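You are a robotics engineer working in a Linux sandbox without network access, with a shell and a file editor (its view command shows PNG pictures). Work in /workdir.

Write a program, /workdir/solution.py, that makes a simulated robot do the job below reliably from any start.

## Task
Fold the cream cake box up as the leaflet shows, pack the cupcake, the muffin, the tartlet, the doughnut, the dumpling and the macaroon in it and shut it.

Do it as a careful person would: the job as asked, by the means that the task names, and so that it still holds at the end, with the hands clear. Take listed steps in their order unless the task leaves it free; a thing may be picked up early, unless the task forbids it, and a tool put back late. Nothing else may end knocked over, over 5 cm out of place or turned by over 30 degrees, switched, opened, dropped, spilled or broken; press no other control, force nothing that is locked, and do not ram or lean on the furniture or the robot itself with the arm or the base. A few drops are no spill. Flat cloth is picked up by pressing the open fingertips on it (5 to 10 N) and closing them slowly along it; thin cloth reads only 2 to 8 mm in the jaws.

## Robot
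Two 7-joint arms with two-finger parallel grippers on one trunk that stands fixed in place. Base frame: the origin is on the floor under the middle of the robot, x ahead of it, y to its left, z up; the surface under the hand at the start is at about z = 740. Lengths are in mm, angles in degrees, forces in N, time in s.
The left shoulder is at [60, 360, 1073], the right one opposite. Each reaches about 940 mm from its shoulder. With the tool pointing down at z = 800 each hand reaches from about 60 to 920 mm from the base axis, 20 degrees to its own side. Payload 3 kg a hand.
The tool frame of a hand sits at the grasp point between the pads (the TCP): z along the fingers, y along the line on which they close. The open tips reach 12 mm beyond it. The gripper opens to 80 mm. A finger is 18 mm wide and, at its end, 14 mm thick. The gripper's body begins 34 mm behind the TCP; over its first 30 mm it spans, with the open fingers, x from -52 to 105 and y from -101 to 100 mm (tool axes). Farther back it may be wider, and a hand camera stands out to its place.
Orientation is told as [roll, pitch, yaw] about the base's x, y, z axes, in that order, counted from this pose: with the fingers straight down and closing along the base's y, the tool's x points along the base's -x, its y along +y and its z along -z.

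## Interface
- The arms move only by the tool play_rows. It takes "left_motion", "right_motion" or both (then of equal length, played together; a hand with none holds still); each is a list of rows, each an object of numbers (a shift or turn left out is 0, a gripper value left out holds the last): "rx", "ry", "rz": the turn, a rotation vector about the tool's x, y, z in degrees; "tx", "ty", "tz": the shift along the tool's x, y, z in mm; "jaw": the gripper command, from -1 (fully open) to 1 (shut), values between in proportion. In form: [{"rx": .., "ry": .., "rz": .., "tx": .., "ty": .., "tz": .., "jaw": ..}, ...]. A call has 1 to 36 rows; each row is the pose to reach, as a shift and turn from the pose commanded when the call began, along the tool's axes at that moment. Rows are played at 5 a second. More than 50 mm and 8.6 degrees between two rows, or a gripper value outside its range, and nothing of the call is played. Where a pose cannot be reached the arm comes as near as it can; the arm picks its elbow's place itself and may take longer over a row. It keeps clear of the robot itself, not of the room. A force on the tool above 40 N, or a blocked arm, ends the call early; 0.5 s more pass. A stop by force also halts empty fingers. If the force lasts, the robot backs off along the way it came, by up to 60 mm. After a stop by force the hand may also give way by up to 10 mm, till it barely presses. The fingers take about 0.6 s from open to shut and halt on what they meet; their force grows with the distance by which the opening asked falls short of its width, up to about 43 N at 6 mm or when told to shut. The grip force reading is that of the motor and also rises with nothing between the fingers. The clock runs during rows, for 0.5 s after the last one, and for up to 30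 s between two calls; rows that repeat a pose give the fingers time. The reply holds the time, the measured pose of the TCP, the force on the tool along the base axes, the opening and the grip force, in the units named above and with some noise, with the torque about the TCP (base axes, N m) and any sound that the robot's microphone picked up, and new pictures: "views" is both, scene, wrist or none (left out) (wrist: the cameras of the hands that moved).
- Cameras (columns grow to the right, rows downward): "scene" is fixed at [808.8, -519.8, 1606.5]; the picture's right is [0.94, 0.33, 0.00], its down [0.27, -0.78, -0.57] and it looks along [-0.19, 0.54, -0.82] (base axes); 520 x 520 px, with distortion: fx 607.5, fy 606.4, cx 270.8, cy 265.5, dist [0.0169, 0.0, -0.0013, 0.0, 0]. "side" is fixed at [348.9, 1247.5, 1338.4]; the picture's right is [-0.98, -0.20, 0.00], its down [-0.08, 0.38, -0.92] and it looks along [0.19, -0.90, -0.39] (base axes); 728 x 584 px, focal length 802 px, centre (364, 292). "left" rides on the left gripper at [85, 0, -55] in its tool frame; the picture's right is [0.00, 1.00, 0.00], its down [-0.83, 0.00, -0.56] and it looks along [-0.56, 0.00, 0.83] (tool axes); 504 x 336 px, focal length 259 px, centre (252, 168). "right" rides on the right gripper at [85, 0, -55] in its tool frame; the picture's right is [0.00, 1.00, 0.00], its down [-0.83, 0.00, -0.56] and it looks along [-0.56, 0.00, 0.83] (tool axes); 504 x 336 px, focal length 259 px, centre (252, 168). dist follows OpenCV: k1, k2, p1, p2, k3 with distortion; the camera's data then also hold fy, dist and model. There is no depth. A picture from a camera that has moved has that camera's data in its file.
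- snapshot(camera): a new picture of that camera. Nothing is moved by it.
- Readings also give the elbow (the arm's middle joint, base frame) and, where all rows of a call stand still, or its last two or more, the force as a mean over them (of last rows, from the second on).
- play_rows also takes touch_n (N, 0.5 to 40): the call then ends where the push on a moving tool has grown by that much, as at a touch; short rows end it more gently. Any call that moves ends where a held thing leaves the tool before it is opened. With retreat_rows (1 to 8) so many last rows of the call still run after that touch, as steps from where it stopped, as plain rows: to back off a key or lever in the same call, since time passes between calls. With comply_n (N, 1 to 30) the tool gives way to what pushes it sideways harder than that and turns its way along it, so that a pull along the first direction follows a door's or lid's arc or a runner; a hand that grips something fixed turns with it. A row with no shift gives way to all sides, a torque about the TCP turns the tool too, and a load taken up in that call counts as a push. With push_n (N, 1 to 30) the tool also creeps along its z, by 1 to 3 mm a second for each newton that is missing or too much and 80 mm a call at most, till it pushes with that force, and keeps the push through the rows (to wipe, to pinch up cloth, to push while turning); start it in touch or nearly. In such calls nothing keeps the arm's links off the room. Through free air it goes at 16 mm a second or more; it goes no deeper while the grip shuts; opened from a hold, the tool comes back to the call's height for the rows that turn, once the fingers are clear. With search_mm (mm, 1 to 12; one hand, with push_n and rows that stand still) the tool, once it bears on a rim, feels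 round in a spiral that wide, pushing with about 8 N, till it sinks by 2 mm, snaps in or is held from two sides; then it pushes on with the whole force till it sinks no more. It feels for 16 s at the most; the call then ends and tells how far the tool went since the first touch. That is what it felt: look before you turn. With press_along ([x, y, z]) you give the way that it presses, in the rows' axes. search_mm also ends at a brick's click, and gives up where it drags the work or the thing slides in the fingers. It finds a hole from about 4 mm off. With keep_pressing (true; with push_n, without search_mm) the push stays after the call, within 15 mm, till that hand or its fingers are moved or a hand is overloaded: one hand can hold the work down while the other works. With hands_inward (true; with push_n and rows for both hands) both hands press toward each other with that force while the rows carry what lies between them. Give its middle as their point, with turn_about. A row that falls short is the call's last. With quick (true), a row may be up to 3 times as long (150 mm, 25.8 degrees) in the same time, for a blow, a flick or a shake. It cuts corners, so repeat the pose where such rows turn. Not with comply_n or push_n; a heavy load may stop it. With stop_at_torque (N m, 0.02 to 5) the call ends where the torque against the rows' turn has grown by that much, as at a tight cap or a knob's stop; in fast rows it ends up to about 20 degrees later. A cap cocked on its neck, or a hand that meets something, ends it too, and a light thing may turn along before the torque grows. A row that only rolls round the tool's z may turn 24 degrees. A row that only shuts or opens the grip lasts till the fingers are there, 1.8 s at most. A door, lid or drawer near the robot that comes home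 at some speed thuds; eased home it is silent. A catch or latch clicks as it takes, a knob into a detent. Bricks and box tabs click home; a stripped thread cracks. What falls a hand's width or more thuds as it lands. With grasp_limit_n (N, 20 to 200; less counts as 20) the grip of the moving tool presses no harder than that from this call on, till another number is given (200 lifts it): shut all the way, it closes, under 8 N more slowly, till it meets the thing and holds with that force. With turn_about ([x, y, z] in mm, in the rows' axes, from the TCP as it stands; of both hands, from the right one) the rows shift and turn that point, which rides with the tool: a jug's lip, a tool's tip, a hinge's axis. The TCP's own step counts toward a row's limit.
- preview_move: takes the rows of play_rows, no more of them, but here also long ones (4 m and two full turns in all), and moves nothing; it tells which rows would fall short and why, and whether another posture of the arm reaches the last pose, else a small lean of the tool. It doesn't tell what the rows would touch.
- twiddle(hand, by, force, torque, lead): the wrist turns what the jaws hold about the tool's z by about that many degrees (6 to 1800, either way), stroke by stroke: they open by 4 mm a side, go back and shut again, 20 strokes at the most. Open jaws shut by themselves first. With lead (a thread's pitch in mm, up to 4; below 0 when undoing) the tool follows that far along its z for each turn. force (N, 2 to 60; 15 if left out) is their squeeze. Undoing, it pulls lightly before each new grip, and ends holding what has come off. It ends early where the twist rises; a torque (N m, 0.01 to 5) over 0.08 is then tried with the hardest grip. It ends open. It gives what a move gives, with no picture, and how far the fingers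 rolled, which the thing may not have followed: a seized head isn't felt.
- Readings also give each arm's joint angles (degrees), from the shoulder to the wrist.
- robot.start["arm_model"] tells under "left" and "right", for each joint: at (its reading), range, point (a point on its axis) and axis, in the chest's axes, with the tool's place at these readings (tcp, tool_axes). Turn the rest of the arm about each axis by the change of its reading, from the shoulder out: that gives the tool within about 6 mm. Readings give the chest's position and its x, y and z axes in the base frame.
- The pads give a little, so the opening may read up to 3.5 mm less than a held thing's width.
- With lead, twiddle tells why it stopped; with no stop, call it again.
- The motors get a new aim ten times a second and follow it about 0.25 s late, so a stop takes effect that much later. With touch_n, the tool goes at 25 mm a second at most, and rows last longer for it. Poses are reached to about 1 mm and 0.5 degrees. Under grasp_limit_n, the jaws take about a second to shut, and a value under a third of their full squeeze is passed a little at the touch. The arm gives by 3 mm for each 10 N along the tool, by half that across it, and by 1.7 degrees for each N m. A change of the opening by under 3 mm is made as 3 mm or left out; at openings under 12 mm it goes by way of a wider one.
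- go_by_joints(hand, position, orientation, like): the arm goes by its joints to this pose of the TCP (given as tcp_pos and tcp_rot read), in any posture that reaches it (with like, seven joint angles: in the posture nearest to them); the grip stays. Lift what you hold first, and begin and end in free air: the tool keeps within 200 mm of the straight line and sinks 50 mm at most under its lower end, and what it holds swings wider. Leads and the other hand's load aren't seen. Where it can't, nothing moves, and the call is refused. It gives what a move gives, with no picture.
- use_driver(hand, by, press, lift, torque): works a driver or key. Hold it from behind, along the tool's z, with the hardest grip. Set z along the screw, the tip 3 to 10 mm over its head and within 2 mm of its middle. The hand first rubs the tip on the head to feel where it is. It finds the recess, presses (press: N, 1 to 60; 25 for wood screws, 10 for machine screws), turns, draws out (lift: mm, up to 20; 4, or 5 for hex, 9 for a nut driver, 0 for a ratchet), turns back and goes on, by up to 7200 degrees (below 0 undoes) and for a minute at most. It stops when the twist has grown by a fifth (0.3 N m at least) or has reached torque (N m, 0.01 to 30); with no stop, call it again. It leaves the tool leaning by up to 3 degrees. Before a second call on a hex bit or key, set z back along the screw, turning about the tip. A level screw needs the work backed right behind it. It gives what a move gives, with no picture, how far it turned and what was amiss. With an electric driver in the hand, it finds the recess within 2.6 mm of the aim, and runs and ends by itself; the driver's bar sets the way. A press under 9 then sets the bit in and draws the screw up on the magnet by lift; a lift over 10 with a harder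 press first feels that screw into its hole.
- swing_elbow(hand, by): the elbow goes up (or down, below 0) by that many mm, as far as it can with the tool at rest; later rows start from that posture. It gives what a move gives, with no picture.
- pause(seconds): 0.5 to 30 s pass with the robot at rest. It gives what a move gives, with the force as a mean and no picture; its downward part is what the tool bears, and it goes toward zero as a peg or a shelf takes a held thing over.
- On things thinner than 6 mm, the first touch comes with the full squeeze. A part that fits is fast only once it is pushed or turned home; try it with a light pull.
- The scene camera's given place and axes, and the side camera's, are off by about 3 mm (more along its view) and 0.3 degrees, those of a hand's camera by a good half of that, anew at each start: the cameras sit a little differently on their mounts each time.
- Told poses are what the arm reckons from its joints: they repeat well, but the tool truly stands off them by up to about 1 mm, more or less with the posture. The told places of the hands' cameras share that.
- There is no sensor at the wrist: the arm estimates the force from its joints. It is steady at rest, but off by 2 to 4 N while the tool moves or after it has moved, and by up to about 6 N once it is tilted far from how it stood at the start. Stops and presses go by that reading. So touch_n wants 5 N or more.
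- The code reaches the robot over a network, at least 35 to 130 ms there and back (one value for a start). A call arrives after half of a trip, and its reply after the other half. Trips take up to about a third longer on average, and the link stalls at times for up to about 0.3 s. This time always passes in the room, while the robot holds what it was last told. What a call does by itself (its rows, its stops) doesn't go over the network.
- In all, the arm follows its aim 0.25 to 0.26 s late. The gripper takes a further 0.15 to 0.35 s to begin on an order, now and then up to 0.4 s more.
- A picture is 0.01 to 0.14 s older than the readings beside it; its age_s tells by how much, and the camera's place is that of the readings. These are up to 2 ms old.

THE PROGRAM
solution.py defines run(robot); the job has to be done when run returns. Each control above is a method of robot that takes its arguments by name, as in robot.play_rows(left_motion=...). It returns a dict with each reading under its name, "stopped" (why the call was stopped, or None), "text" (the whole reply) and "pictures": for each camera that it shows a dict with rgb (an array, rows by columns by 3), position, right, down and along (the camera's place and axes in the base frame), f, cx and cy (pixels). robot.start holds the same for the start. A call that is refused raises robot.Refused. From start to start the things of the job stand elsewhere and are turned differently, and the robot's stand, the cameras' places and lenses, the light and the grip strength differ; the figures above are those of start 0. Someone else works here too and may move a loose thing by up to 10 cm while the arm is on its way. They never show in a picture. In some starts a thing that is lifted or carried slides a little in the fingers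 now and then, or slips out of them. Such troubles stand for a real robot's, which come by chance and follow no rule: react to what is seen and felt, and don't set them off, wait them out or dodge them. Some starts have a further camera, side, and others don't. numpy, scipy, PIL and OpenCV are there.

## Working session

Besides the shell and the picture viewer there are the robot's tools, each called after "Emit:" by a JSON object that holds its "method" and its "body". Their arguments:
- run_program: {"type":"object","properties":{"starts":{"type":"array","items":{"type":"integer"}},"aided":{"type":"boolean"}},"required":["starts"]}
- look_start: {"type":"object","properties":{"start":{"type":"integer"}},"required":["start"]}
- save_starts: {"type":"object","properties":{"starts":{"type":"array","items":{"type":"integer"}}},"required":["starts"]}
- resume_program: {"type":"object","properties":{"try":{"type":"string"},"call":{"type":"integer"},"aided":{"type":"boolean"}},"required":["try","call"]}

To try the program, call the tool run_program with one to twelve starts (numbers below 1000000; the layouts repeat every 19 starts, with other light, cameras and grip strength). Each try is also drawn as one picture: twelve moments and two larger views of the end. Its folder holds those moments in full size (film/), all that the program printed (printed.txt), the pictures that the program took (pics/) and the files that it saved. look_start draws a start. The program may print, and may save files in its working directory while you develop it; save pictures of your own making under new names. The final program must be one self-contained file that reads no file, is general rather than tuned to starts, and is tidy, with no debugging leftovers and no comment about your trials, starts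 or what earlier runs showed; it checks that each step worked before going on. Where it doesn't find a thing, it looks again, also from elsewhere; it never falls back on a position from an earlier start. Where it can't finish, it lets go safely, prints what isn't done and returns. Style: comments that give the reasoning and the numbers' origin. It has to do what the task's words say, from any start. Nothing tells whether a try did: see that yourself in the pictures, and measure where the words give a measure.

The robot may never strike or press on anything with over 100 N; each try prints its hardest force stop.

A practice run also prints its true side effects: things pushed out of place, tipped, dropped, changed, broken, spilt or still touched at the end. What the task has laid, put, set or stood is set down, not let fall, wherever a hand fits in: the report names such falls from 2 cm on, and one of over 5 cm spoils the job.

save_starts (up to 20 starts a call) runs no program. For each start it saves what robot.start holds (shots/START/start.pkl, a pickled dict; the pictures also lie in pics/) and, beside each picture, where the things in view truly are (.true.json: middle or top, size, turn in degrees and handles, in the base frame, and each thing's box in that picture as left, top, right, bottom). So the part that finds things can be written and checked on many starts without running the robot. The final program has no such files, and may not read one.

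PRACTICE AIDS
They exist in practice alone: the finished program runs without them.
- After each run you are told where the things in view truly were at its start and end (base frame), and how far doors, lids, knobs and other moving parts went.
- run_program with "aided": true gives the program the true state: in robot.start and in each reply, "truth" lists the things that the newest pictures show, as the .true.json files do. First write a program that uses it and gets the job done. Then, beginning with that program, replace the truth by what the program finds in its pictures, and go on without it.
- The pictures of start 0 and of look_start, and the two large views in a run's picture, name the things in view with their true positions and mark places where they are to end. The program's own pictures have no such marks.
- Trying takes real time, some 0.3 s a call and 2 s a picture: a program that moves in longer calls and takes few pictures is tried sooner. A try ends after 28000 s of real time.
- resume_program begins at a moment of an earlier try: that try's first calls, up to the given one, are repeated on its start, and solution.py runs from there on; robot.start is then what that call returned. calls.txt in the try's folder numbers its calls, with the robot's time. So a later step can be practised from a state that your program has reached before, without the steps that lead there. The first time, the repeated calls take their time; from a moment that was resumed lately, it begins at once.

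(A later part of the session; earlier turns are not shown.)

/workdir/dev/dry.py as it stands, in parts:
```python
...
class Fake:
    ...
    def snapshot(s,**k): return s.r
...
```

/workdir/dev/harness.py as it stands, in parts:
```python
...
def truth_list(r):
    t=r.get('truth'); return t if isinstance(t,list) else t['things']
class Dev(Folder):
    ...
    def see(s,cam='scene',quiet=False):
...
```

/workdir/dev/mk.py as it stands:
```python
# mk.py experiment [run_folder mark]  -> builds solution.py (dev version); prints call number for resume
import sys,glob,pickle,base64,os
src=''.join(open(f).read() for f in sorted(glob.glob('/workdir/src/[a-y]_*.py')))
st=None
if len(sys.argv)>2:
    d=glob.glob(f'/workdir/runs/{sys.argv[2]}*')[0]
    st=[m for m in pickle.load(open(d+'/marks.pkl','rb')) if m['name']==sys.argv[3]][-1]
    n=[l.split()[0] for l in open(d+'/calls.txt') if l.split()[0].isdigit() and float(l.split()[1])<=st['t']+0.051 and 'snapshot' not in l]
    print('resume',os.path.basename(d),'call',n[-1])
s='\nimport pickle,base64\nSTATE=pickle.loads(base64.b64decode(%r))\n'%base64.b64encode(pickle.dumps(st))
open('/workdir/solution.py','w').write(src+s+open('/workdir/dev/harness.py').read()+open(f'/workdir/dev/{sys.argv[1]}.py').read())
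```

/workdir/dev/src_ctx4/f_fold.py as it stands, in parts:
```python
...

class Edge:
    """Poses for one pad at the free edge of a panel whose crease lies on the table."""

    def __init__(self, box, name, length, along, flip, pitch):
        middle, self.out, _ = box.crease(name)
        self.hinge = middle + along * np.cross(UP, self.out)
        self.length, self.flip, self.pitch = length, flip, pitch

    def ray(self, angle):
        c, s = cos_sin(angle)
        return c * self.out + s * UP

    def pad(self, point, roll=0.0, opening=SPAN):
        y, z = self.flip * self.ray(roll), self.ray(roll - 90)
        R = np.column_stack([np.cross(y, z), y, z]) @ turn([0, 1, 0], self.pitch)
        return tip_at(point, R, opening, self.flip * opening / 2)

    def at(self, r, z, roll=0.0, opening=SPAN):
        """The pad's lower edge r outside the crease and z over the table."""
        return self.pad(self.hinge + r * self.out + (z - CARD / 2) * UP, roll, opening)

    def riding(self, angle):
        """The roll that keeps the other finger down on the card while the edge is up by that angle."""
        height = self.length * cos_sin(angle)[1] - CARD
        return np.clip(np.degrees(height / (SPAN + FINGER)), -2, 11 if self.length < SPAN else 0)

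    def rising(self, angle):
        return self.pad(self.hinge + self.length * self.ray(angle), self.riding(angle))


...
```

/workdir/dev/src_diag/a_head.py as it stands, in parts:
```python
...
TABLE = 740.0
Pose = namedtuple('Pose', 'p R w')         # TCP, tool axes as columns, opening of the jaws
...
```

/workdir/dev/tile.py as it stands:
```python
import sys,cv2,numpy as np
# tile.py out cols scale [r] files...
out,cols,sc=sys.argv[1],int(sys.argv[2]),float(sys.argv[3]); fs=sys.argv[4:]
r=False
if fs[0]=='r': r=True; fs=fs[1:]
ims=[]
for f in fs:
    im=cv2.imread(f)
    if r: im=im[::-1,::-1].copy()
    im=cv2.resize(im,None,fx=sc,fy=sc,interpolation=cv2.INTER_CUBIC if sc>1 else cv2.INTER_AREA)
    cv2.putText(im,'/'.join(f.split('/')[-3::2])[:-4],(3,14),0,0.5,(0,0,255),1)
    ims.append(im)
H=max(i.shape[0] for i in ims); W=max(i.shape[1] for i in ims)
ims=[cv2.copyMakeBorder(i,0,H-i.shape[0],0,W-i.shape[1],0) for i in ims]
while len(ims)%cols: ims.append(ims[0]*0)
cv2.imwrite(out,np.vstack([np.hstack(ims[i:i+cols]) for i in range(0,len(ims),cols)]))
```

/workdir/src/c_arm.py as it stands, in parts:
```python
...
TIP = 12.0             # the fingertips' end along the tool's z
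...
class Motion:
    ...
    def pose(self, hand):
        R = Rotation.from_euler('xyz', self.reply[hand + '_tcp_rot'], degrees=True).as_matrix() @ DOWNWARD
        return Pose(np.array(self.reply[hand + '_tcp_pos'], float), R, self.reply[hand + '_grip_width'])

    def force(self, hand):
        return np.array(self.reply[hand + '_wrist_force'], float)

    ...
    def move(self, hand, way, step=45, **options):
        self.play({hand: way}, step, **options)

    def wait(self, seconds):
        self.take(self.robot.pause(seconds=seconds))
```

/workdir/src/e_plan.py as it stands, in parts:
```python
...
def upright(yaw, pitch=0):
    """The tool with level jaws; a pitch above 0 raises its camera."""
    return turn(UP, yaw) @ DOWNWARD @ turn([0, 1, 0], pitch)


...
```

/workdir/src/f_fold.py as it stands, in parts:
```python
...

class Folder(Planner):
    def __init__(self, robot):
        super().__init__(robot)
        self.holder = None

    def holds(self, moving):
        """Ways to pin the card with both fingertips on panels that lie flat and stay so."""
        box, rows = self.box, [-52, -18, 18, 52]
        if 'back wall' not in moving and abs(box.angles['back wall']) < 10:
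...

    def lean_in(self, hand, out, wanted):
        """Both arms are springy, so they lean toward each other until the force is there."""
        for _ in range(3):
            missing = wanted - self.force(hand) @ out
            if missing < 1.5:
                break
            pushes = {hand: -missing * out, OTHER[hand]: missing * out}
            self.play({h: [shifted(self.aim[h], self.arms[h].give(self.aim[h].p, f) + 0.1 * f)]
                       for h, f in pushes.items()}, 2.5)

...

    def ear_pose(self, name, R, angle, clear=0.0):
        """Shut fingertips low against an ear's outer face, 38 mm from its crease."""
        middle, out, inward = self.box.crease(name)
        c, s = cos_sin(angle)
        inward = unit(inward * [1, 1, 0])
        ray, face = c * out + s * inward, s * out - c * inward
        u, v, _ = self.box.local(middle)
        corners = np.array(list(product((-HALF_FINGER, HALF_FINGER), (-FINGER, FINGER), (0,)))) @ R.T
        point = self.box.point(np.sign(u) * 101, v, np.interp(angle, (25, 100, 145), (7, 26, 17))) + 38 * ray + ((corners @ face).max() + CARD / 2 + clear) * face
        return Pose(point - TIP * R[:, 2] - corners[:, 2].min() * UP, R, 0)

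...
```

View /workdir/dev/a.png

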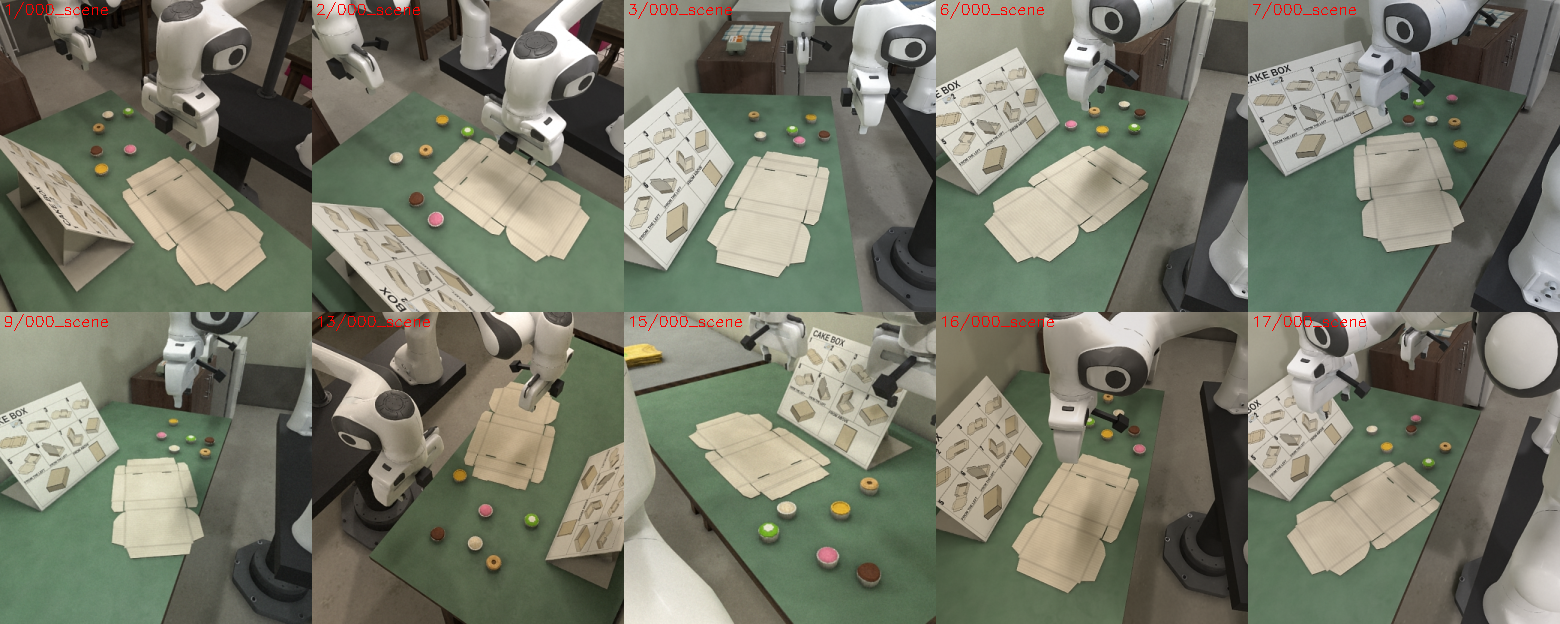

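View /workdir/dev/b.png

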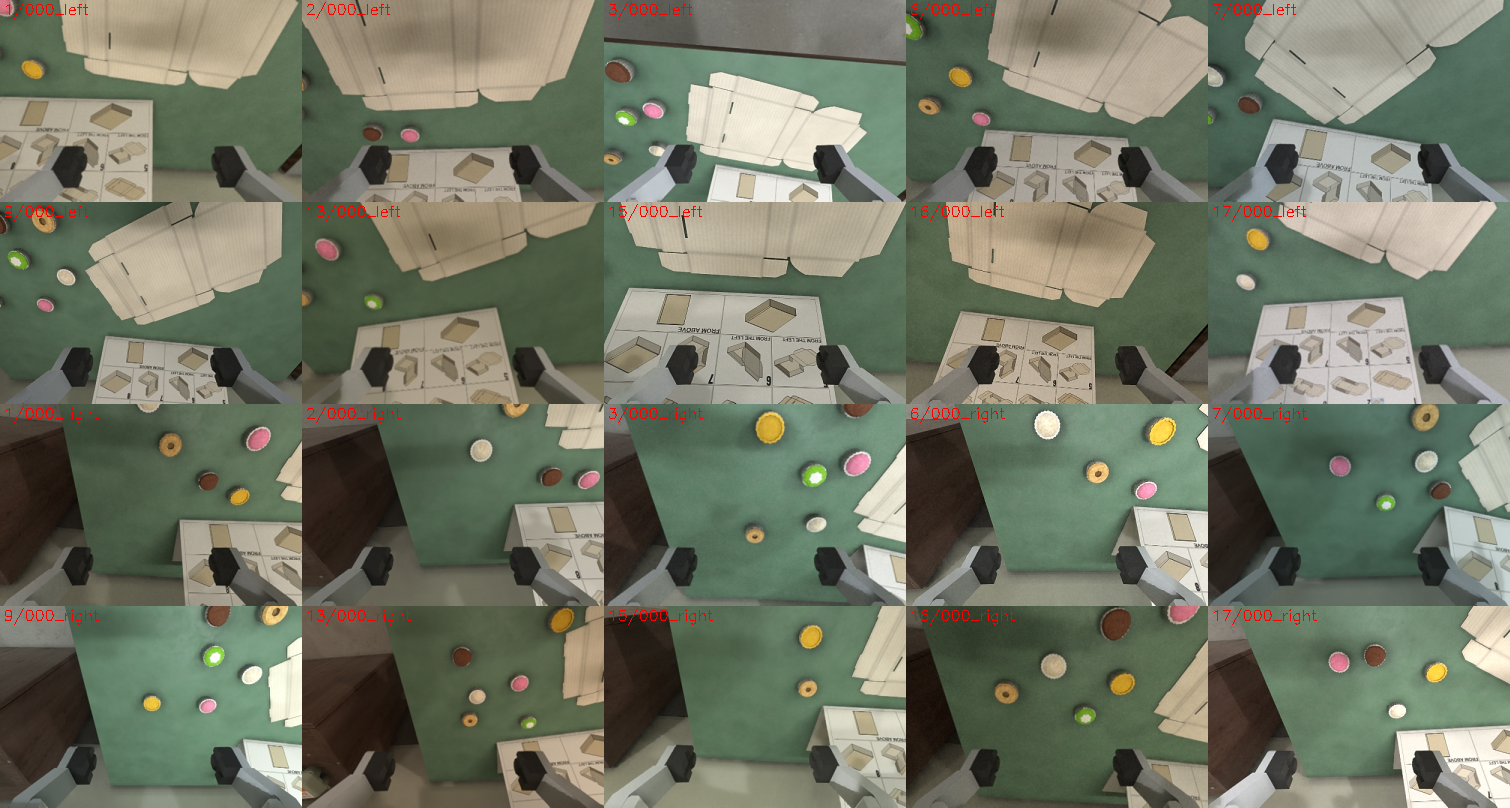

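```bash
cd /workdir && P=runs/037_start0/pics; Q=runs/046_start0/pics; python3 dev/tile.py dev/a.png 3 1 $P/084_right.png $P/123_left.png $P/165_right.png $Q/253_right.png $Q/280_right.png $(ls runs/078_start0/pics/*right.png | tail -1); cat dev/x6.py dev/x7.py dev/x11.py
```

```text
def run(robot):
    d=Dev(robot); d.see('right')
    ev=d.box.axes[:,1]; W=28
    def back(R,p,w=W): return Pose(p-TIP*R[:,2]-(w/2+FINGER)*R[:,1]*np.sign(R[:,1]@ev),R,w)
    def pose(R,u,a,t,i,clear=0):
        b=d.box.bent({'front wall':a,'wall top':t,'inner wall':i})
        if a+t+i<90: p=b.place('inner wall',np.array([[u,-166.]]),0)[0]+7*R[:,2]
        else: p=b.place('inner wall',np.array([[u,-159.]]),0)[0]
        return back(R,p-clear*ev)
    strokes=[]
    for hand,u,yaw,pitch in product(HANDS,(-10,0,10),(0,180),(0,)):
        R=upright(d.box.yaw+yaw,pitch)
        p=pose(R,u,12,8,1,8)
        strokes.append(Option(hand,[at_height(p,TABLE+74),p,pose(R,u,60,60,10),at_height(pose(R,u,88,82,10),TABLE+25)],abs(u)/40,(u,R)))
    s=d.set_up(strokes,{'front wall':90},lambda a,b:abs(b.how[0]-a.how[0])/30+b.how[1]/100); h=s.hand; u,R=s.how
    d.see(h); d.mark('ready')
    d.move(h,[pose(R,u,12.5,8,1,8)],20)
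    for way in (((12.5,8,1),(15,14,6),(18,24,11),(20,38,13),(24,52,13),(28,66,12)),((40,64,10),(52,62,9),(64,60,8)),((74,60,8),(82,62,8)),((86,72,9),(88,82,10))):
        d.move(h,[pose(R,u,*x) for x in way],14); d.see(h); d.see('scene')
    d.mark('level')
    c=d.box.point(u,-78.5+W/2,0)
    for z in (40,34,28,21,14):
        d.move(h,[Pose(c+UP*(z+TIP),R,W)],3); d.see(h)
    d.mark('wiped')
    for w in (20,13,6):
        c=d.box.point(u,-78+max(w,9.5)/2,14+TIP)
        d.move(h,[Pose(c,R,w)]*3,3); d.see(h)
    d.mark('pinched')
    d.move(h,[Pose(c,R,26)]*4,3); d.see(h)
    d.move(h,[Pose(c+UP*80,R,26)],20); d.see(h); d.see('scene'); d.mark('rolled')
def run(robot):
    d=Dev(robot); d.see('right'); h='right'; d.quiet=True
    P=d.aim[h]; eu=d.box.axes[:,0]
    def go(dz,w,n=2,yaw=0,roll=0,dv=0,k=1):
        p=Pose(P.p+UP*dz+dv*d.box.axes[:,1],turn(UP,yaw)@turn(eu,roll)@P.R,w); a=d.aim[h]
        rows=d.rows(h,[p],2)
        if k>1:
            rv=Rotation.from_matrix(p.R@a.R.T).as_rotvec()
            rows=[Pose(a.p+(p.p-a.p)*s,Rotation.from_rotvec(rv*s).as_matrix()@a.R,w) for s in np.arange(1,k+1)/k]
        d.play({h:rows+[p]*n}); T=d.see(h)
        A=d.box.angles; a,t,i=[A[k] for k in('front wall','wall top','inner wall')]
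        print((dz,w,yaw,roll),'w',d.reply['right_grip_width'],d.reply['right_grip_force'],'F',d.force(h)@d.box.axes,a,t,i,'tab',np.round(d.box.local(d.box.place('inner wall',np.array([[50,-170.3]]))[0]),2).tolist())
        return t>82
    (go(0,6.6,4) or go(-6,6.6) or go(-6,9.7,4) or go(-6,9.7,yaw=9,k=10) or go(-6,9.7,k=10) or go(-6,0,4) or go(-6,0,roll=-5,dv=2,k=6) or go(-6,0,roll=5,dv=-2,k=10)
     or go(-6,0,yaw=12,k=12) or go(0,0))
    d.mark('pinched')
    go(0,d.aim[h].w); go(0,26,4)
    d.move(h,[shifted(d.aim[h],UP*80)],20); d.see(h); d.see('scene'); d.mark('rolled')
def st(d,h,tag=''):
    d.see(); d.see(OTHER[h]); d.see(h); A=d.box.angles
    print(tag,[A[k] for k in('back wall','lid','lid flap','left lid wing','right lid wing')],'F',d.force(h)@d.box.axes,'w',d.pose(h).w,d.reply[h+'_grip_force'],'box',d.box.origin[:2],d.box.yaw)
def raise_lid(d):
    L=221.5; name='back wall'
    strokes=[]
    for hand,along,flip in product(HANDS,(-52,-18,18,52),(1,-1)):
        e=Edge(d.box,name,L,along,flip,0)
        strokes.append(Option(hand,[e.at(L+5,HOVER),e.at(L+5,0),e.rising(42)],0,(along,flip,0)))
    s=d.set_up(strokes,{name:40},lambda a,b:abs(b.how[0]+a.how[0])/30); h=s.hand
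    d.see(h); e=Edge(d.box,name,L,*s.how); roll=-2; out=e.out
    d.play({h:[e.at(L+4,z,roll) for z in (35,12,5,3,1.5,0,-1)]})
    g=d.pose(h).p[2]-e.at(L,0,roll).p[2]; F0=d.force(h)@out
    d.move(h,[e.at(L-2.5,g-0.5,roll)],2)
    for _ in range(3):
        miss=6-(d.force(h)@out-F0)
        if miss<1.5: break
        d.move(h,[shifted(d.aim[h],-0.8*miss*out)],2)
    lean=-(d.aim[h].p-e.at(L,0,roll).p)@out; print('lean',lean,'g',g)
    def up(a,k): return shifted(e.pad(e.hinge+(L-k)*e.ray(a)+CARD/2*e.ray(a-90),roll),UP*(g-0.5))
    for G in ((1,2.5,5,9),(14,20),(26,32),(37,42)):
        d.move(h,[up(a,lean+min(a/20,1.5)) for a in G]); st(d,h,G[-1])
    d.wait(4)
    d.move(h,[up(a,lean+1.5) for a in (37,32,27)]+[up(24,-6),up(24,-20)]); st(d,h,'rest'); d.mark('lid hover')
def run(robot):
    d=Dev(robot); d.see('right'); d.quiet=True
    raise_lid(d)
```

View /workdir/dev/a.png

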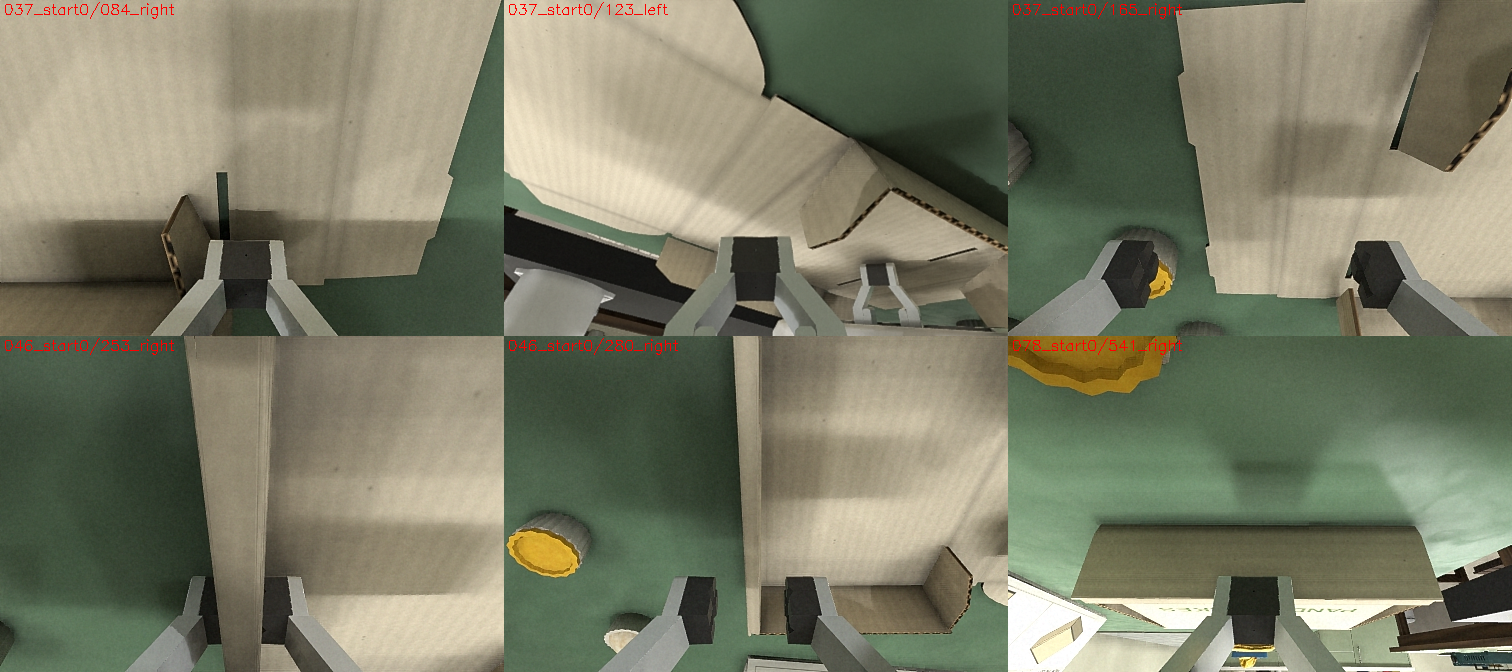

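```bash
cd /workdir && python3 - <<'E'
import re
s=open('dev/src_ctx4/f_fold.py').read()
a=s.index('class Edge'); b=s.index('class Folder')
print(s[a:b]); a=s.index('    def lean_in'); b=s.index('    def ear_pose'); print(s[a:b])
E
cat dev/top.py | head -30; python3 -c "
import pickle,json
s=pickle.load(open('shots/3/start.pkl','rb'))
print(s['arm_model']['left']['range'])
for i in range(19):
    s=pickle.load(open(f'shots/{i}/start.pkl','rb'))
    print(i,[(k,v['rgb'].shape[:2],round(v['f']),v.get('dist',[0])[0]) for k,v in s['pictures'].items() if k!='side'])
print([ (t['name'],t['size']) for t in (lambda t:t if isinstance(t,list) else t['things'])(json.load(open('shots/3/pics/000_scene.true.json'))) if 'size' in t])
"
```

```text
class Edge:
    """Poses for one pad at the free edge of a panel whose crease lies on the table."""

    def __init__(self, box, name, length, along, flip, pitch):
        middle, self.out, _ = box.crease(name)
        self.hinge = middle + along * np.cross(UP, self.out)
        self.length, self.flip, self.pitch = length, flip, pitch

    def ray(self, angle):
        c, s = cos_sin(angle)
        return c * self.out + s * UP

    def pad(self, point, roll=0.0, opening=SPAN):
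        y, z = self.flip * self.ray(roll), self.ray(roll - 90)
        R = np.column_stack([np.cross(y, z), y, z]) @ turn([0, 1, 0], self.pitch)
        return tip_at(point, R, opening, self.flip * opening / 2)

    def at(self, r, z, roll=0.0, opening=SPAN):
        """The pad's lower edge r outside the crease and z over the table."""
        return self.pad(self.hinge + r * self.out + (z - CARD / 2) * UP, roll, opening)

    def riding(self, angle):
        """The roll that keeps the other finger down on the card while the edge is up by that angle."""
        height = self.length * cos_sin(angle)[1] - CARD
        return np.clip(np.degrees(height / (SPAN + FINGER)), -2, 11 if self.length < SPAN else 0)

    def rising(self, angle):
        return self.pad(self.hinge + self.length * self.ray(angle), self.riding(angle))



import sys,json,pickle; sys.path.insert(0,'dev')
from ortho import *
ims=[]
for s in range(19):
    d=pickle.load(open(f'shots/{s}/start.pkl','rb'))
    T={x['name']:x for x in json.load(open(f'shots/{s}/pics/000_scene.true.json'))['things']}
    b=T['cream cake box']; a=np.radians(b['yaw'])
    v,u=np.meshgrid(np.arange(420,-520,-2.4),np.arange(330,-280,-2.4))
    P=np.stack([b['centre'][0]+u*np.cos(a)-v*np.sin(a),b['centre'][1]+u*np.sin(a)+v*np.cos(a),u*0+741],-1)
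    c=d['pictures']['scene']; q=proj(c,P).astype(np.float32)-0.5
    im=cv2.remap(c['rgb'],q[...,0],q[...,1],cv2.INTER_LINEAR)[:,:,::-1].copy()
    cv2.putText(im,f"{s} {b['centre'][:2]} {b['yaw']}",(5,15),0,0.5,(0,0,255),2); ims.append(im)
ims.append(ims[0]*0)
cv2.imwrite('dev/a.png',np.vstack([np.hstack(ims[i*4:i*4+4]) for i in range(5)]))
[[-164.0, 164.0], [-99.0, 99.0], [-164.0, 164.0], [6.0, 174.0], [-164.0, 164.0], [-33.0, 179.0], [-209.0, 119.0]]
0 [('scene', (520, 520), 608, np.float64(0.0169)), ('right', (336, 504), 259, 0), ('left', (336, 504), 259, 0)]
1 [('scene', (520, 520), 496, np.float64(0.0169)), ('right', (336, 504), 259, 0), ('left', (336, 504), 259, 0)]
2 [('scene', (520, 520), 490, np.float64(0.0169)), ('right', (336, 504), 259, 0), ('left', (336, 504), 259, 0)]
3 [('scene', (520, 520), 514, np.float64(0.0169)), ('right', (336, 504), 259, 0), ('left', (336, 504), 259, 0)]
4 [('scene', (520, 520), 521, np.float64(0.0169)), ('right', (336, 504), 259, 0), ('left', (336, 504), 259, 0)]
5 [('scene', (520, 520), 537, np.float64(0.0169)), ('right', (336, 504), 259, 0), ('left', (336, 504), 259, 0)]
6 [('scene', (520, 520), 516, np.float64(0.0169)), ('right', (336, 504), 259, 0), ('left', (336, 504), 259, 0)]
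7 [('scene', (520, 520), 517, np.float64(0.0169)), ('right', (336, 504), 259, 0), ('left', (336, 504), 259, 0)]
8 [('scene', (520, 520), 483, np.float64(0.0169)), ('right', (336, 504), 259, 0), ('left', (336, 504), 259, 0)]
9 [('scene', (520, 520), 442, np.float64(0.0169)), ('right', (336, 504), 259, 0), ('left', (336, 504), 259, 0)]
10 [('scene', (520, 520), 500, np.float64(0.0169)), ('right', (336, 504), 259, 0), ('left', (336, 504), 259, 0)]
11 [('scene', (520, 520), 524, np.float64(0.0169)), ('right', (336, 504), 259, 0), ('left', (336, 504), 259, 0)]
12 [('scene', (520, 520), 716, np.float64(0.0169)), ('right', (336, 504), 259, 0), ('left', (336, 504), 259, 0)]
13 [('scene', (520, 520), 677, np.float64(0.0169)), ('right', (336, 504), 259, 0), ('left', (336, 504), 259, 0)]
14 [('scene', (520, 520), 605, np.float64(0.0169)), ('right', (336, 504), 259, 0), ('left', (336, 504), 259, 0)]
15 [('scene', (520, 520), 642, np.float64(0.0169)), ('right', (336, 504), 259, 0), ('left', (336, 504), 259, 0)]
16 [('scene', (520, 520), 495, np.float64(0.0169)), ('right', (336, 504), 259, 0), ('left', (336, 504), 259, 0)]
17 [('scene', (520, 520), 485, np.float64(0.0169)), ('right', (336, 504), 259, 0), ('left', (336, 504), 259, 0)]
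18 [('scene', (520, 520), 496, np.float64(0.0169)), ('right', (336, 504), 259, 0), ('left', (336, 504), 259, 0)]
[('cream cake box', [198.0, 153.0, 3.0]), ('cupcake', [46.0, 46.0, 29.0]), ('cream cake box inside', [171.0, 116.0]), ('muffin', [46.0, 46.0, 30.0]), ('tartlet', [46.0, 46.0, 24.0]), ('doughnut', [46.0, 46.0, 29.0]), ('dumpling', [46.0, 46.0, 31.0]), ('macaroon', [46.0, 46.0, 31.0])]Traceback (most recent call last):
  File "<stdin>", line 4, in <module>
ValueError: substring not found
```

```bash
cd /workdir && grep -n "def " dev/src_ctx4/f_fold.py | tail -9; sed -n '/def break_crease/,/def push_over/p' dev/src_ctx4/f_fold.py | head -70
```

```text
67:    def press(self, hold):
75:    def set_up(self, strokes, moving, pair_cost):
94:    def lift_edge(self, hand, edge):
127:    def break_crease(self, name, length, places):
137:        def pair_cost(stroke, hold):
151:    def behind(self, name, length, along, R, angle, clear=0.0):
167:    def push_over(self, name, places, peak):
188:    def ear_pose(self, name, R, angle, clear=0.0):
199:    def fold_ear(self, name):
    def break_crease(self, name, length, places):
        """Gets a flat panel up so far that it stays off the table."""
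        strokes = []
        for hand, along, flip, pitch in product(HANDS, places, (1, -1), (-16, -8, 0, 10, 20)):
            edge = Edge(self.box, name, length, along, flip, pitch)
            poses = [edge.at(length + 5, HOVER), edge.at(length + 5, 0), edge.rising(50)]
            strokes.append(Option(hand, poses, abs(pitch) / 15, (along, flip, pitch)))
        middle, out, _ = self.box.crease(name)
        across = np.cross(UP, out)

        def pair_cost(stroke, hold):
            # The push has to aim at the holding hand, or the card swivels; a slanting push wastes friction.
            line = hold.poses[0].p - middle - length * out - stroke.how[0] * across
            return (line @ across / (line @ out) / 0.2) ** 2

        stroke = self.set_up(strokes, {name: 50}, pair_cost)
        self.see(stroke.hand)
        for _ in range(5):
            self.lift_edge(stroke.hand, Edge(self.box, name, length, *stroke.how))
            self.see(stroke.hand)
            if self.box.angles[name] > 12:
                return
        raise Setback(f'the {name} does not come up')

    def behind(self, name, length, along, R, angle, clear=0.0):
        """Shut fingertips behind a rising panel: below its edge at first, on its outer face beyond upright."""
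        middle, out, _ = self.box.crease(name)
        c, s = cos_sin(angle)
        corners = np.array(list(product((-HALF_FINGER, HALF_FINGER), (-FINGER, FINGER), (TIP,)))) @ R.T
        if angle <= 90:
            r, z = length * c + CARD / 2 * s - np.interp(angle, (30, 70), (3, 0)), max(length * s - 11, 2)
            lead = (corners - 10 * R[:, 2]) @ out
            offset = (r + clear - lead.min()) * out + (z - corners[:, 2].min()) * UP
        else:
            face = s * out - c * UP
            lead = corners[np.argsort(corners @ face)[:2]]
            offset = (length - 10) * (c * out + s * UP) + (CARD / 2 + clear) * face - lead[0]
            offset -= (offset @ np.cross(UP, out)) * np.cross(UP, out)
        return Pose(middle + along * np.cross(UP, out) + offset, R, 0)

    def push_over(self, name, places, peak):
```

```bash
cd /workdir && sed -n '94,126p' dev/src_ctx4/f_fold.py; grep -v "^  TXT" runs/035*/printed.txt | cut -c1-170 | head -50
```

```text
    def lift_edge(self, hand, edge):
        """Presses a pad against the edge of a flat panel and takes it up, past the crease's yield."""
        arm, length, roll = self.arms[hand], edge.length, edge.riding(0)
        self.play({hand: [edge.at(length + 5, z, roll) for z in (35, 12, 5, 3, 1.5, 0, -1.5)]})
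        # The table, or the other finger on the card, has stopped the hand: that height is the true one.
        ground = self.pose(hand).p[2] - edge.at(length, 0, roll).p[2]
        for r in (-2, -5, -8):
            self.move(hand, [edge.at(length + r, ground, roll)], 2)
            if (self.pose(hand).p - self.aim[hand].p) @ edge.out > 1:
                break
        else:
            raise Setback('the pad finds no edge')
        # Both arms are springy, so they lean toward each other until the force is there.
        holder, pinned = OTHER[hand], self.aim[OTHER[hand]]
        line = (pinned.p - edge.hinge - length * edge.out) * [1, 1, 0]
        line /= -line @ edge.out
        for _ in range(4):
            missing = BITE - self.force(hand) @ edge.out
            if missing < 2.5:
                break
            goals = {h: shifted(self.aim[h], self.arms[h].give(self.aim[h].p, f) + 0.1 * f)
                     for h, f in ((hand, missing * line), (holder, -missing * line))}
            self.play({h: self.rows(h, [goal], 2.5) for h, goal in goals.items()})
        lean = self.aim[hand].p - edge.rising(0).p
        way = []
        for angle, share in ((5, 1), (11, 1), (17, 1), (23, 1), (30, 0.9), (37, 0.7), (44, 0.5), (50, 0.3)):
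            pose = shifted(edge.rising(angle), lean)
            change = BITE * (share * (line + edge.out - edge.ray(angle)) - line)
            way.append(shifted(pose, arm.give(pose.p, change)))
        self.play({hand: way, holder: [self.aim[holder]] * 5 + self.rows(holder, [pinned], 4)})
        self.see(hand)
        self.move(hand, [edge.at(length - 2, 0.65 * length), edge.at(length + 9, 0.55 * length)], 8)

   SEE scene {} [[572.0, 117.0, 741.0], 1.0, 0] 10
  PAIR ('left', -90, 0) [-50, -1, 0] hold ('right', 150, -17) (80, -18) 6.7 s
  r 17.4 [ 75.4 -15.9  16.6] e [ 3.4  2.5 13.8] F [-1.3 -0.6 28.1] T [ 2. -2.  0.] w 0.0 | oF [-1.7 -0.6  0.5]
   SEE left {} [[572.0, 117.0, 741.0], 1.0, 0] 10
  l 23.8 [-108.8   49.4   14. ] e [-0.4 -0.6  2.3] F [-1.3  2.5  6. ] T [ 0. -2.  2.] w 76.2 | oF [-1.2 -0.3 27.9]
  l 25.2 [-103.2   49.8   14. ] e [-1.9 -0.2  0. ] F [-6.8  2.3  1.3] T [ 1. -3. -1.] w 76.5 | oF [-1.2 -0.4 27.5]
  l 26.5 [-102.    50.    14.7] e [-6.6  1.3 -1.8] F [-17.2   6.7   1.4] T [-1. -0. -3.] w 77.4 | oF [14.2 -2.2 25.3]
  r 26.5 [ 75.3 -15.9  16.5] e [10.9 -1.7 15.1] F [14.2 -2.2 25.3] T [ 1. -4.  0.] w 0.0 | oF [-17.2   6.7   1.4]
  l 27.3 [-101.8   50.1   14.9] e [-8.   1.8 -2.3] F [-17.7   5.8  -0.1] T [-0. -0. -3.] w 77.8 | oF [16.5 -3.8 26.6]
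  r 27.3 [ 74.2 -16.   16.7] e [11.8 -3.  15.7] F [16.5 -3.8 26.6] T [-0. -4.  0.] w 0.0 | oF [-17.7   5.8  -0.1]
  l 28.0 [-101.5   50.1   14.9] e [-9.1  2.1 -2.9] F [-21.4   8.    0.2] T [-0. -0. -3.] w 78.4 | oF [16.6 -5.5 26.8]
  r 28.0 [ 73.3 -15.7  16.5] e [12.7 -3.6 15.8] F [16.6 -5.5 26.8] T [-0. -4.  1.] w 0.0 | oF [-21.4   8.    0.2]
  r 30.4 [ 72.2 -15.4  16.5] e [ 0.2  3.1 13.7] F [-9.7 -1.8 29.7] T [ 1.  1. -1.] w 0.0 | oF [0.  1.9 0.8]
   SEE left {'left side': 7.4} [[572.0, 117.0, 741.0], 1.0, 0] 10
   SEE left {} [[572.0, 117.0, 741.0], 1.0, 0] 10
  l 34.0 [-108.8   49.9   14. ] e [-0.5 -0.1  2.3] F [-1.2  1.6  5.9] T [ 0. -2.  1.] w 76.2 | oF [-8.4 -1.8 29.3]
  l 36.9 [-100.6   49.5   16. ] e [-7.3  1.3 -1.4] F [-15.5   6.9   1.8] T [-0.  2. -2.] w 77.8 | oF [14.2 -4.3 27.6]
  r 36.9 [ 73.  -15.4  16.5] e [11.4 -2.8 15.7] F [14.2 -4.3 27.6] T [ 0. -3.  1.] w 0.0 | oF [-15.5   6.9   1.8]
  l 37.8 [-99.3  49.4  16.7] e [-8.3  1.8 -1.7] F [-21.    6.6   2.2] T [-1.  1. -2.] w 78.4 | oF [18.1 -6.3 28. ]
  r 37.8 [ 71.1 -14.7  16.8] e [12.3 -3.8 16.5] F [18.1 -6.3 28. ] T [ 0. -4.  0.] w 0.0 | oF [-21.    6.6   2.2]
  l 40.2 [-81.6  48.6  36.2] e [-1.5 -0.1 -0.4] F [-5.   1.7 -1.3] T [-1. -3.  0.] w 76.5 | oF [-5.   0.6 28.4]
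  r 40.2 [ 73.5 -15.7  16.5] e [ 1.5  2.8 13.7] F [-5.   0.6 28.4] T [ 3. -1. -1.] w 0.0 | oF [-5.   1.7 -1.3]
   SEE left {'left side': 53.1} [[576.0, 118.0, 741.0], 0.0, 0] 10
   SEE left {'left side': 24.3} [[576.0, 118.0, 741.0], 0.0, 0] 10
# left break 41.9 real 65
  PAIR ('right', 90, 0) [0, -1, 0] hold ('left', -30, -17) (-80, 52) 6.1 s
  l 55.2 [-75.7  49.4  16.9] e [ 4.5 -2.1 14.1] F [ 2.   0.3 33.1] T [ 1. -2.  2.] w 0.0 | oF [-0.4  1.7  0.8]
   SEE right {} [[577.0, 118.0, 741.0], 0.0, 0] 10
  r 61.5 [102.6  -0.9  13.5] e [ 1.2 -0.9  0.6] F [4.7 1.3 2.2] T [ 1. -0. -1.] w 76.8 | oF [ 0.9  0.4 33.5]
  r 62.9 [101.2  -1.   13.8] e [ 8.3 -5.1  2.7] F [17.4 -4.4  1.8] T [-1. -2. -2.] w 78.4 | oF [-15.    2.2  31.2]
  l 62.9 [-76.9  49.3  16.8] e [-2.6 -1.4 11.2] F [-15.    2.2  31.2] T [0. 2. 2.] w 0.0 | oF [17.4 -4.4  1.8]
  r 63.6 [100.5  -1.4  14.4] e [ 9.5 -6.4  3.7] F [22.6 -4.3  0.9] T [-1. -4. -3.] w 79.0 | oF [-17.6   1.7  32.4]
  l 63.6 [-77.   49.3  16.8] e [-4.2 -1.2 10.6] F [-17.6   1.7  32.4] T [-0.  2.  2.] w 0.0 | oF [22.6 -4.3  0.9]
  l 65.9 [-77.4  49.4  17. ] e [ 3.8 -2.1 14.2] F [-0.4  1.3 33.5] T [-2. -1. -0.] w 0.0 | oF [ 0.9 -0.1  1.2]
   SEE right {'right side': 13.1} [[576.0, 117.0, 741.0], 0.0, 0] 10
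   SEE right {} [[576.0, 117.0, 741.0], 0.0, 0] 10
# right break 67.5 real 107
  PAIR ('right', 90, -12) ['right side', 42, -25] hold ('left', -30, -17) (-80, 52) 6.3 s
   SEE right {} [[576.0, 117.0, 741.0], 0.0, 0] 10
  r 80.5 [ 91.1 -24.7  40.6] e [0.1 0.3 2.4] F [1.3 0.5 6.3] T [ 1. -1.  2.] w 0.0 | oF [-2.2  1.1 34.2]
   SEE right {'right side': 128.6} [[575.0, 117.0, 741.0], -1.0, 0] 10
   SEE right {'right side': 74.4} [[575.0, 117.0, 741.0], -1.0, 0] 10
# right side 88.0 real 141
  PAIR ('left', 0, 0) ['left side', 42, -25] hold ('right', 120, 0) (80, -18) 12.4 s
  r 111.2 [ 80.1 -18.6  14.6] e [ 3.9  2.4 13.8] F [-1.2  0.3 24.8] T [ 2. -1.  1.] w 0.0 | oF [-1.4  1.1  0.5]
   SEE left {} [[575.0, 117.0, 741.0], -1.0, 0] 10
  l 118.7 [-86.5  25.5  37.2] e [-0.8  0.5  0.6] F [-4.8  0.4  4.7] T [0. 1. 1.] w 0.0 | oF [ 1.7  2.2 24.3]
   SEE left {'left side': 134.6, 'left back ear': -0.6, 'left front ear': -0.6} [[575.0, 117.0, 741.0], -1.0, 0] 10
   SEE left {'left side': 78.1, 'left back ear': -1.1, 'left front ear': -1.1} [[575.0, 117.0, 741.0], -1.0, 0] 10
# left side 126.3 real 207
```

```bash
cd /workdir && cat > dev/x21.py <<'E'
def run(robot):
    d=Dev(robot); d.see(); d.quiet=True; h='right'
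    for (name,c),w in zip(list(d.food.items()),(45,44,43,42,41,39)):
        R=upright(-45); P=lambda z,w: Pose(np.array([c[0],c[1],TABLE+z+TIP]),R,w)
        d.move(h,[P(90,60)]*3); d.see(h)
        d.move(h,[P(10,60),P(10,50),P(10,50),P(10,50)],15); F0=d.force(h)
        d.move(h,[P(10,w)]*5); a=(d.pose(h).w,d.reply[h+'_grip_force'])
        d.move(h,[P(22,w)]*3,5); L=truth_list(robot.snapshot(camera=h))
        print(name,w,a,(d.pose(h).w,d.reply[h+'_grip_force']),c,[(t['centre'],t.get('tilt')) for t in L if t['name']==name],d.force(h)-F0)
        d.move(h,[P(10,w)]*2,5); d.move(h,[P(10,58)]*4+[P(90,58)],25)
E
python3 dev/mk.py x21
```

```text
(no output)
```

Emit:
{"method": "run_program", "body": {"starts": [0], "aided": true}}

```text
start 0: the program crashed; ended at 33 s after 21 calls; force stops 0; side effects: order cake is still touched; picture: runs/079_start0/film.png
truly, at the start (base frame, mm): cream cake box middle [572.0, 117.0, 741.0], turned 1.0 degrees; cupcake middle [590.0, -228.0, 754.0], turned -3.0 degrees; cream cake box inside top [572.0, 119.0, 743.0], turned 1.0 degrees; muffin middle [720.0, -254.0, 755.0], turned -153.0 degrees; tartlet middle [611.0, -96.0, 752.0], turned 5.0 degrees; doughnut middle [448.0, -168.0, 754.0], turned 89.0 degrees; dumpling middle [528.0, -154.0, 755.0], turned -11.0 degrees; macaroon middle [733.0, -76.0, 755.0], turned 81.0 degrees; cream cake box left side middle [452.0, 115.0, 741.0], turned to 0.0 degrees (shut 90.0, open 0.0); cream cake box back wall middle [570.0, 215.0, 741.0], turned to -0.0 degrees (shut 90.0, open 0.0); cream cake box left back ear middle [450.0, 212.0, 741.0], turned to 0.0 degrees (shut 90.0, open 0.0); cream cake box front wall middle [574.0, 19.0, 741.0], turned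 to -0.0 degrees (shut 90.0, open 0.0); cream cake box left front ear middle [454.0, 14.0, 741.0], turned to -0.0 degrees (shut 90.0, open 0.0); cream cake box lid middle [569.0, 308.0, 741.0], turned to 0.0 degrees (shut 90.0, open 0.0); cream cake box left lid wing middle [458.0, 309.0, 741.0], turned to 0.0 degrees (shut 90.0, open 0.0); cream cake box wall top middle [575.0, -6.0, 741.0], turned to -0.0 degrees (shut 90.0, open 0.0)
truly, at the end (base frame, mm): cream cake box middle [572.0, 117.0, 741.0], turned 1.0 degrees; cupcake middle [590.0, -228.0, 754.0], turned -2.0 degrees; cream cake box inside top [572.0, 119.0, 743.0], turned 1.0 degrees; muffin middle [720.0, -254.0, 755.0], turned -153.0 degrees; tartlet middle [611.0, -96.0, 752.0], turned 5.0 degrees; doughnut middle [448.0, -168.0, 754.0], turned 89.0 degrees; dumpling middle [528.0, -154.0, 755.0], turned -11.0 degrees; macaroon middle [733.0, -76.0, 755.0], turned 81.0 degrees; cream cake box inner wall middle [575.0, -31.0, 741.0], turned to 0.0 degrees (shut 90.0, open 0.0); cream cake box wall top middle [575.0, -6.0, 741.0], turned to -0.0 degrees (shut 90.0, open 0.0); cream cake box front wall middle [574.0, 19.0, 741.0], turned to -0.0 degrees (shut 90.0, open 0.0); cream cake box right front ear middle [695.0, 19.0, 741.0], turned to -0.0 degrees (shut 90.0, open 0.0); cream cake box left front ear middle [454.0, 14.0, 741.0], turned to -0.0 degrees (shut 90.0, open 0.0); cream cake box right side middle [693.0, 119.0, 741.0], turned to 0.0 degrees (shut 90.0, open 0.0); cream cake box left side middle [452.0, 115.0, 741.0], turned to 0.0 degrees (shut 90.0, open 0.0); cream cake box back wall middle [570.0, 215.0, 741.0], turned to -0.0 degrees (shut 90.0, open 0.0)
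truly, parts that move: cream cake box left side turns from 90 (shut) to 0 (open) degrees: 0 at the start, 0 to 0 on the way, 0 at the end; cream cake box back wall turns from 90 (shut) to 0 (open) degrees: -0 at the start, -0 to -0 on the way, -0 at the end; cream cake box left back ear turns from 90 (shut) to 0 (open) degrees: 0 at the start, 0 to 0 on the way, 0 at the end; cream cake box front wall turns from 90 (shut) to 0 (open) degrees: -0 at the start, -0 to -0 on the way, -0 at the end; cream cake box left front ear turns from 90 (shut) to 0 (open) degrees: -0 at the start, -0 to -0 on the way, -0 at the end; cream cake box lid turns from 90 (shut) to 0 (open) degrees: 0 at the start, 0 to 0 on the way, 0 at the end; cream cake box left lid wing turns from 90 (shut) to 0 (open) degrees: 0 at the start, 0 to 0 on the way, 0 at the end; cream cake box wall top turns from 90 (shut) to 0 (open) degrees: -0 at the start, -0 to -0 on the way, -0 at the end
   SEE scene {} [[572.0, 117.0, 741.0], 1.0, 0] 10
cupcake 45 (45.1, 0.0) (45.1, 0.0) [590.0, -228.0, 754.0] [([590.0, -228.0, 754.0], 0)] [ 0.4  0.3 -1.8]
muffin 44 (44.2, 0.1) (44.2, 0.6) [720.0, -254.0, 755.0] [([719.0, -254.0, 766.0], 0)] [ 0.2  1.  -3.5]
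  TXT ['stopped in row 3 (right hand): the held thing left the tool; the commanded pose is now the measured one']
Traceback (most recent call last):
  File "solution.py", line 801, in run
    d.move(h,[P(10,w)]*5); a=(d.pose(h).w,d.reply[h+'_grip_force'])
    ~~~~~~^^^^^^^^^^^^^^^
  File "solution.py", line 365, in move
    self.play({hand: way}, step, **options)
    ~~~~~~~~~^^^^^^^^^^^^^^^^^^^^^^^^^^^^^^
  File "solution.py", line 771, in play
    try: super().play(rows,step,**k)
         ~~~~~~~~~~~~^^^^^^^^^^^^^^^
  File "solution.py", line 342, in play
    self.take(self.robot.play_rows(**motion, **options), rows)
    ~~~~~~~~~^^^^^^^^^^^^^^^^^^^^^^^^^^^^^^^^^^^^^^^^^^^^^^^^^
  File "solution.py", line 362, in take
    raise Setback(trouble)
<run_path>.Setback: stopped in row 3 (right hand): the held thing left the tool; the commanded pose is now the measured one
```

```bash
cd /workdir && python3 dev/tile.py dev/a.png 3 1 $(ls runs/079_start0/pics/*right.png | tail -5); tail -5 runs/079_start0/calls.txt
```

```text
17 26.5 s play_rows
18 28.4 s play_rows
19 28.5 s snapshot
20 32.0 s play_rows
21 33.1 s play_rows
```

View /workdir/dev/a.png

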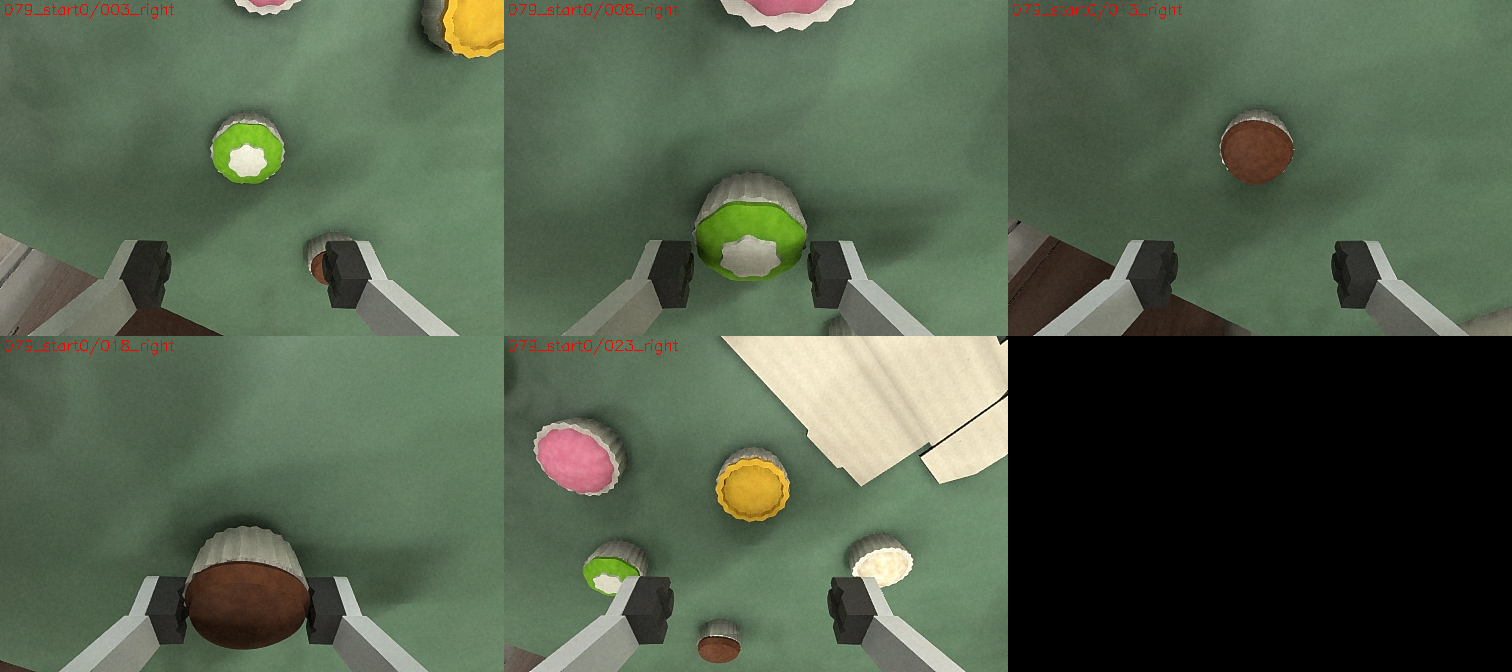

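```bash
cd /workdir && cat > dev/x21.py <<'E'
def run(robot):
    d=Dev(robot); d.see(); d.quiet=True; h='right'
    def mv(*a):
        try: d.move(*a)
        except Setback as e: pass
    for (name,c),w in zip(list(d.food.items()),(42,40,42,41,42,43)):
        R=upright(-45); P=lambda z,w: Pose(np.array([c[0],c[1],TABLE+z+TIP]),R,w)
        mv(h,[P(60,60)]*3)
        mv(h,[P(9,60),P(9,50),P(9,50),P(9,50)],15); F0=d.force(h)
        mv(h,[P(9,w+3.3)]*4); b=(d.pose(h).w,d.reply[h+'_grip_force'])
        mv(h,[P(9,w)]*5); a=(d.pose(h).w,d.reply[h+'_grip_force'])
        mv(h,[P(22,w)]*3,5); d.wait(3); L=truth_list(robot.snapshot(camera=h))
        print(name,w,b,a,(d.pose(h).w,d.reply[h+'_grip_force']),c,[(t['centre'],t.get('tilt')) for t in L if t['name']==name],d.force(h)-F0)
        mv(h,[P(9,w)]*2,5); mv(h,[P(9,58)]*4); mv(h,[P(60,58)],25)
E
python3 dev/mk.py x21
```

```text
(no output)
```

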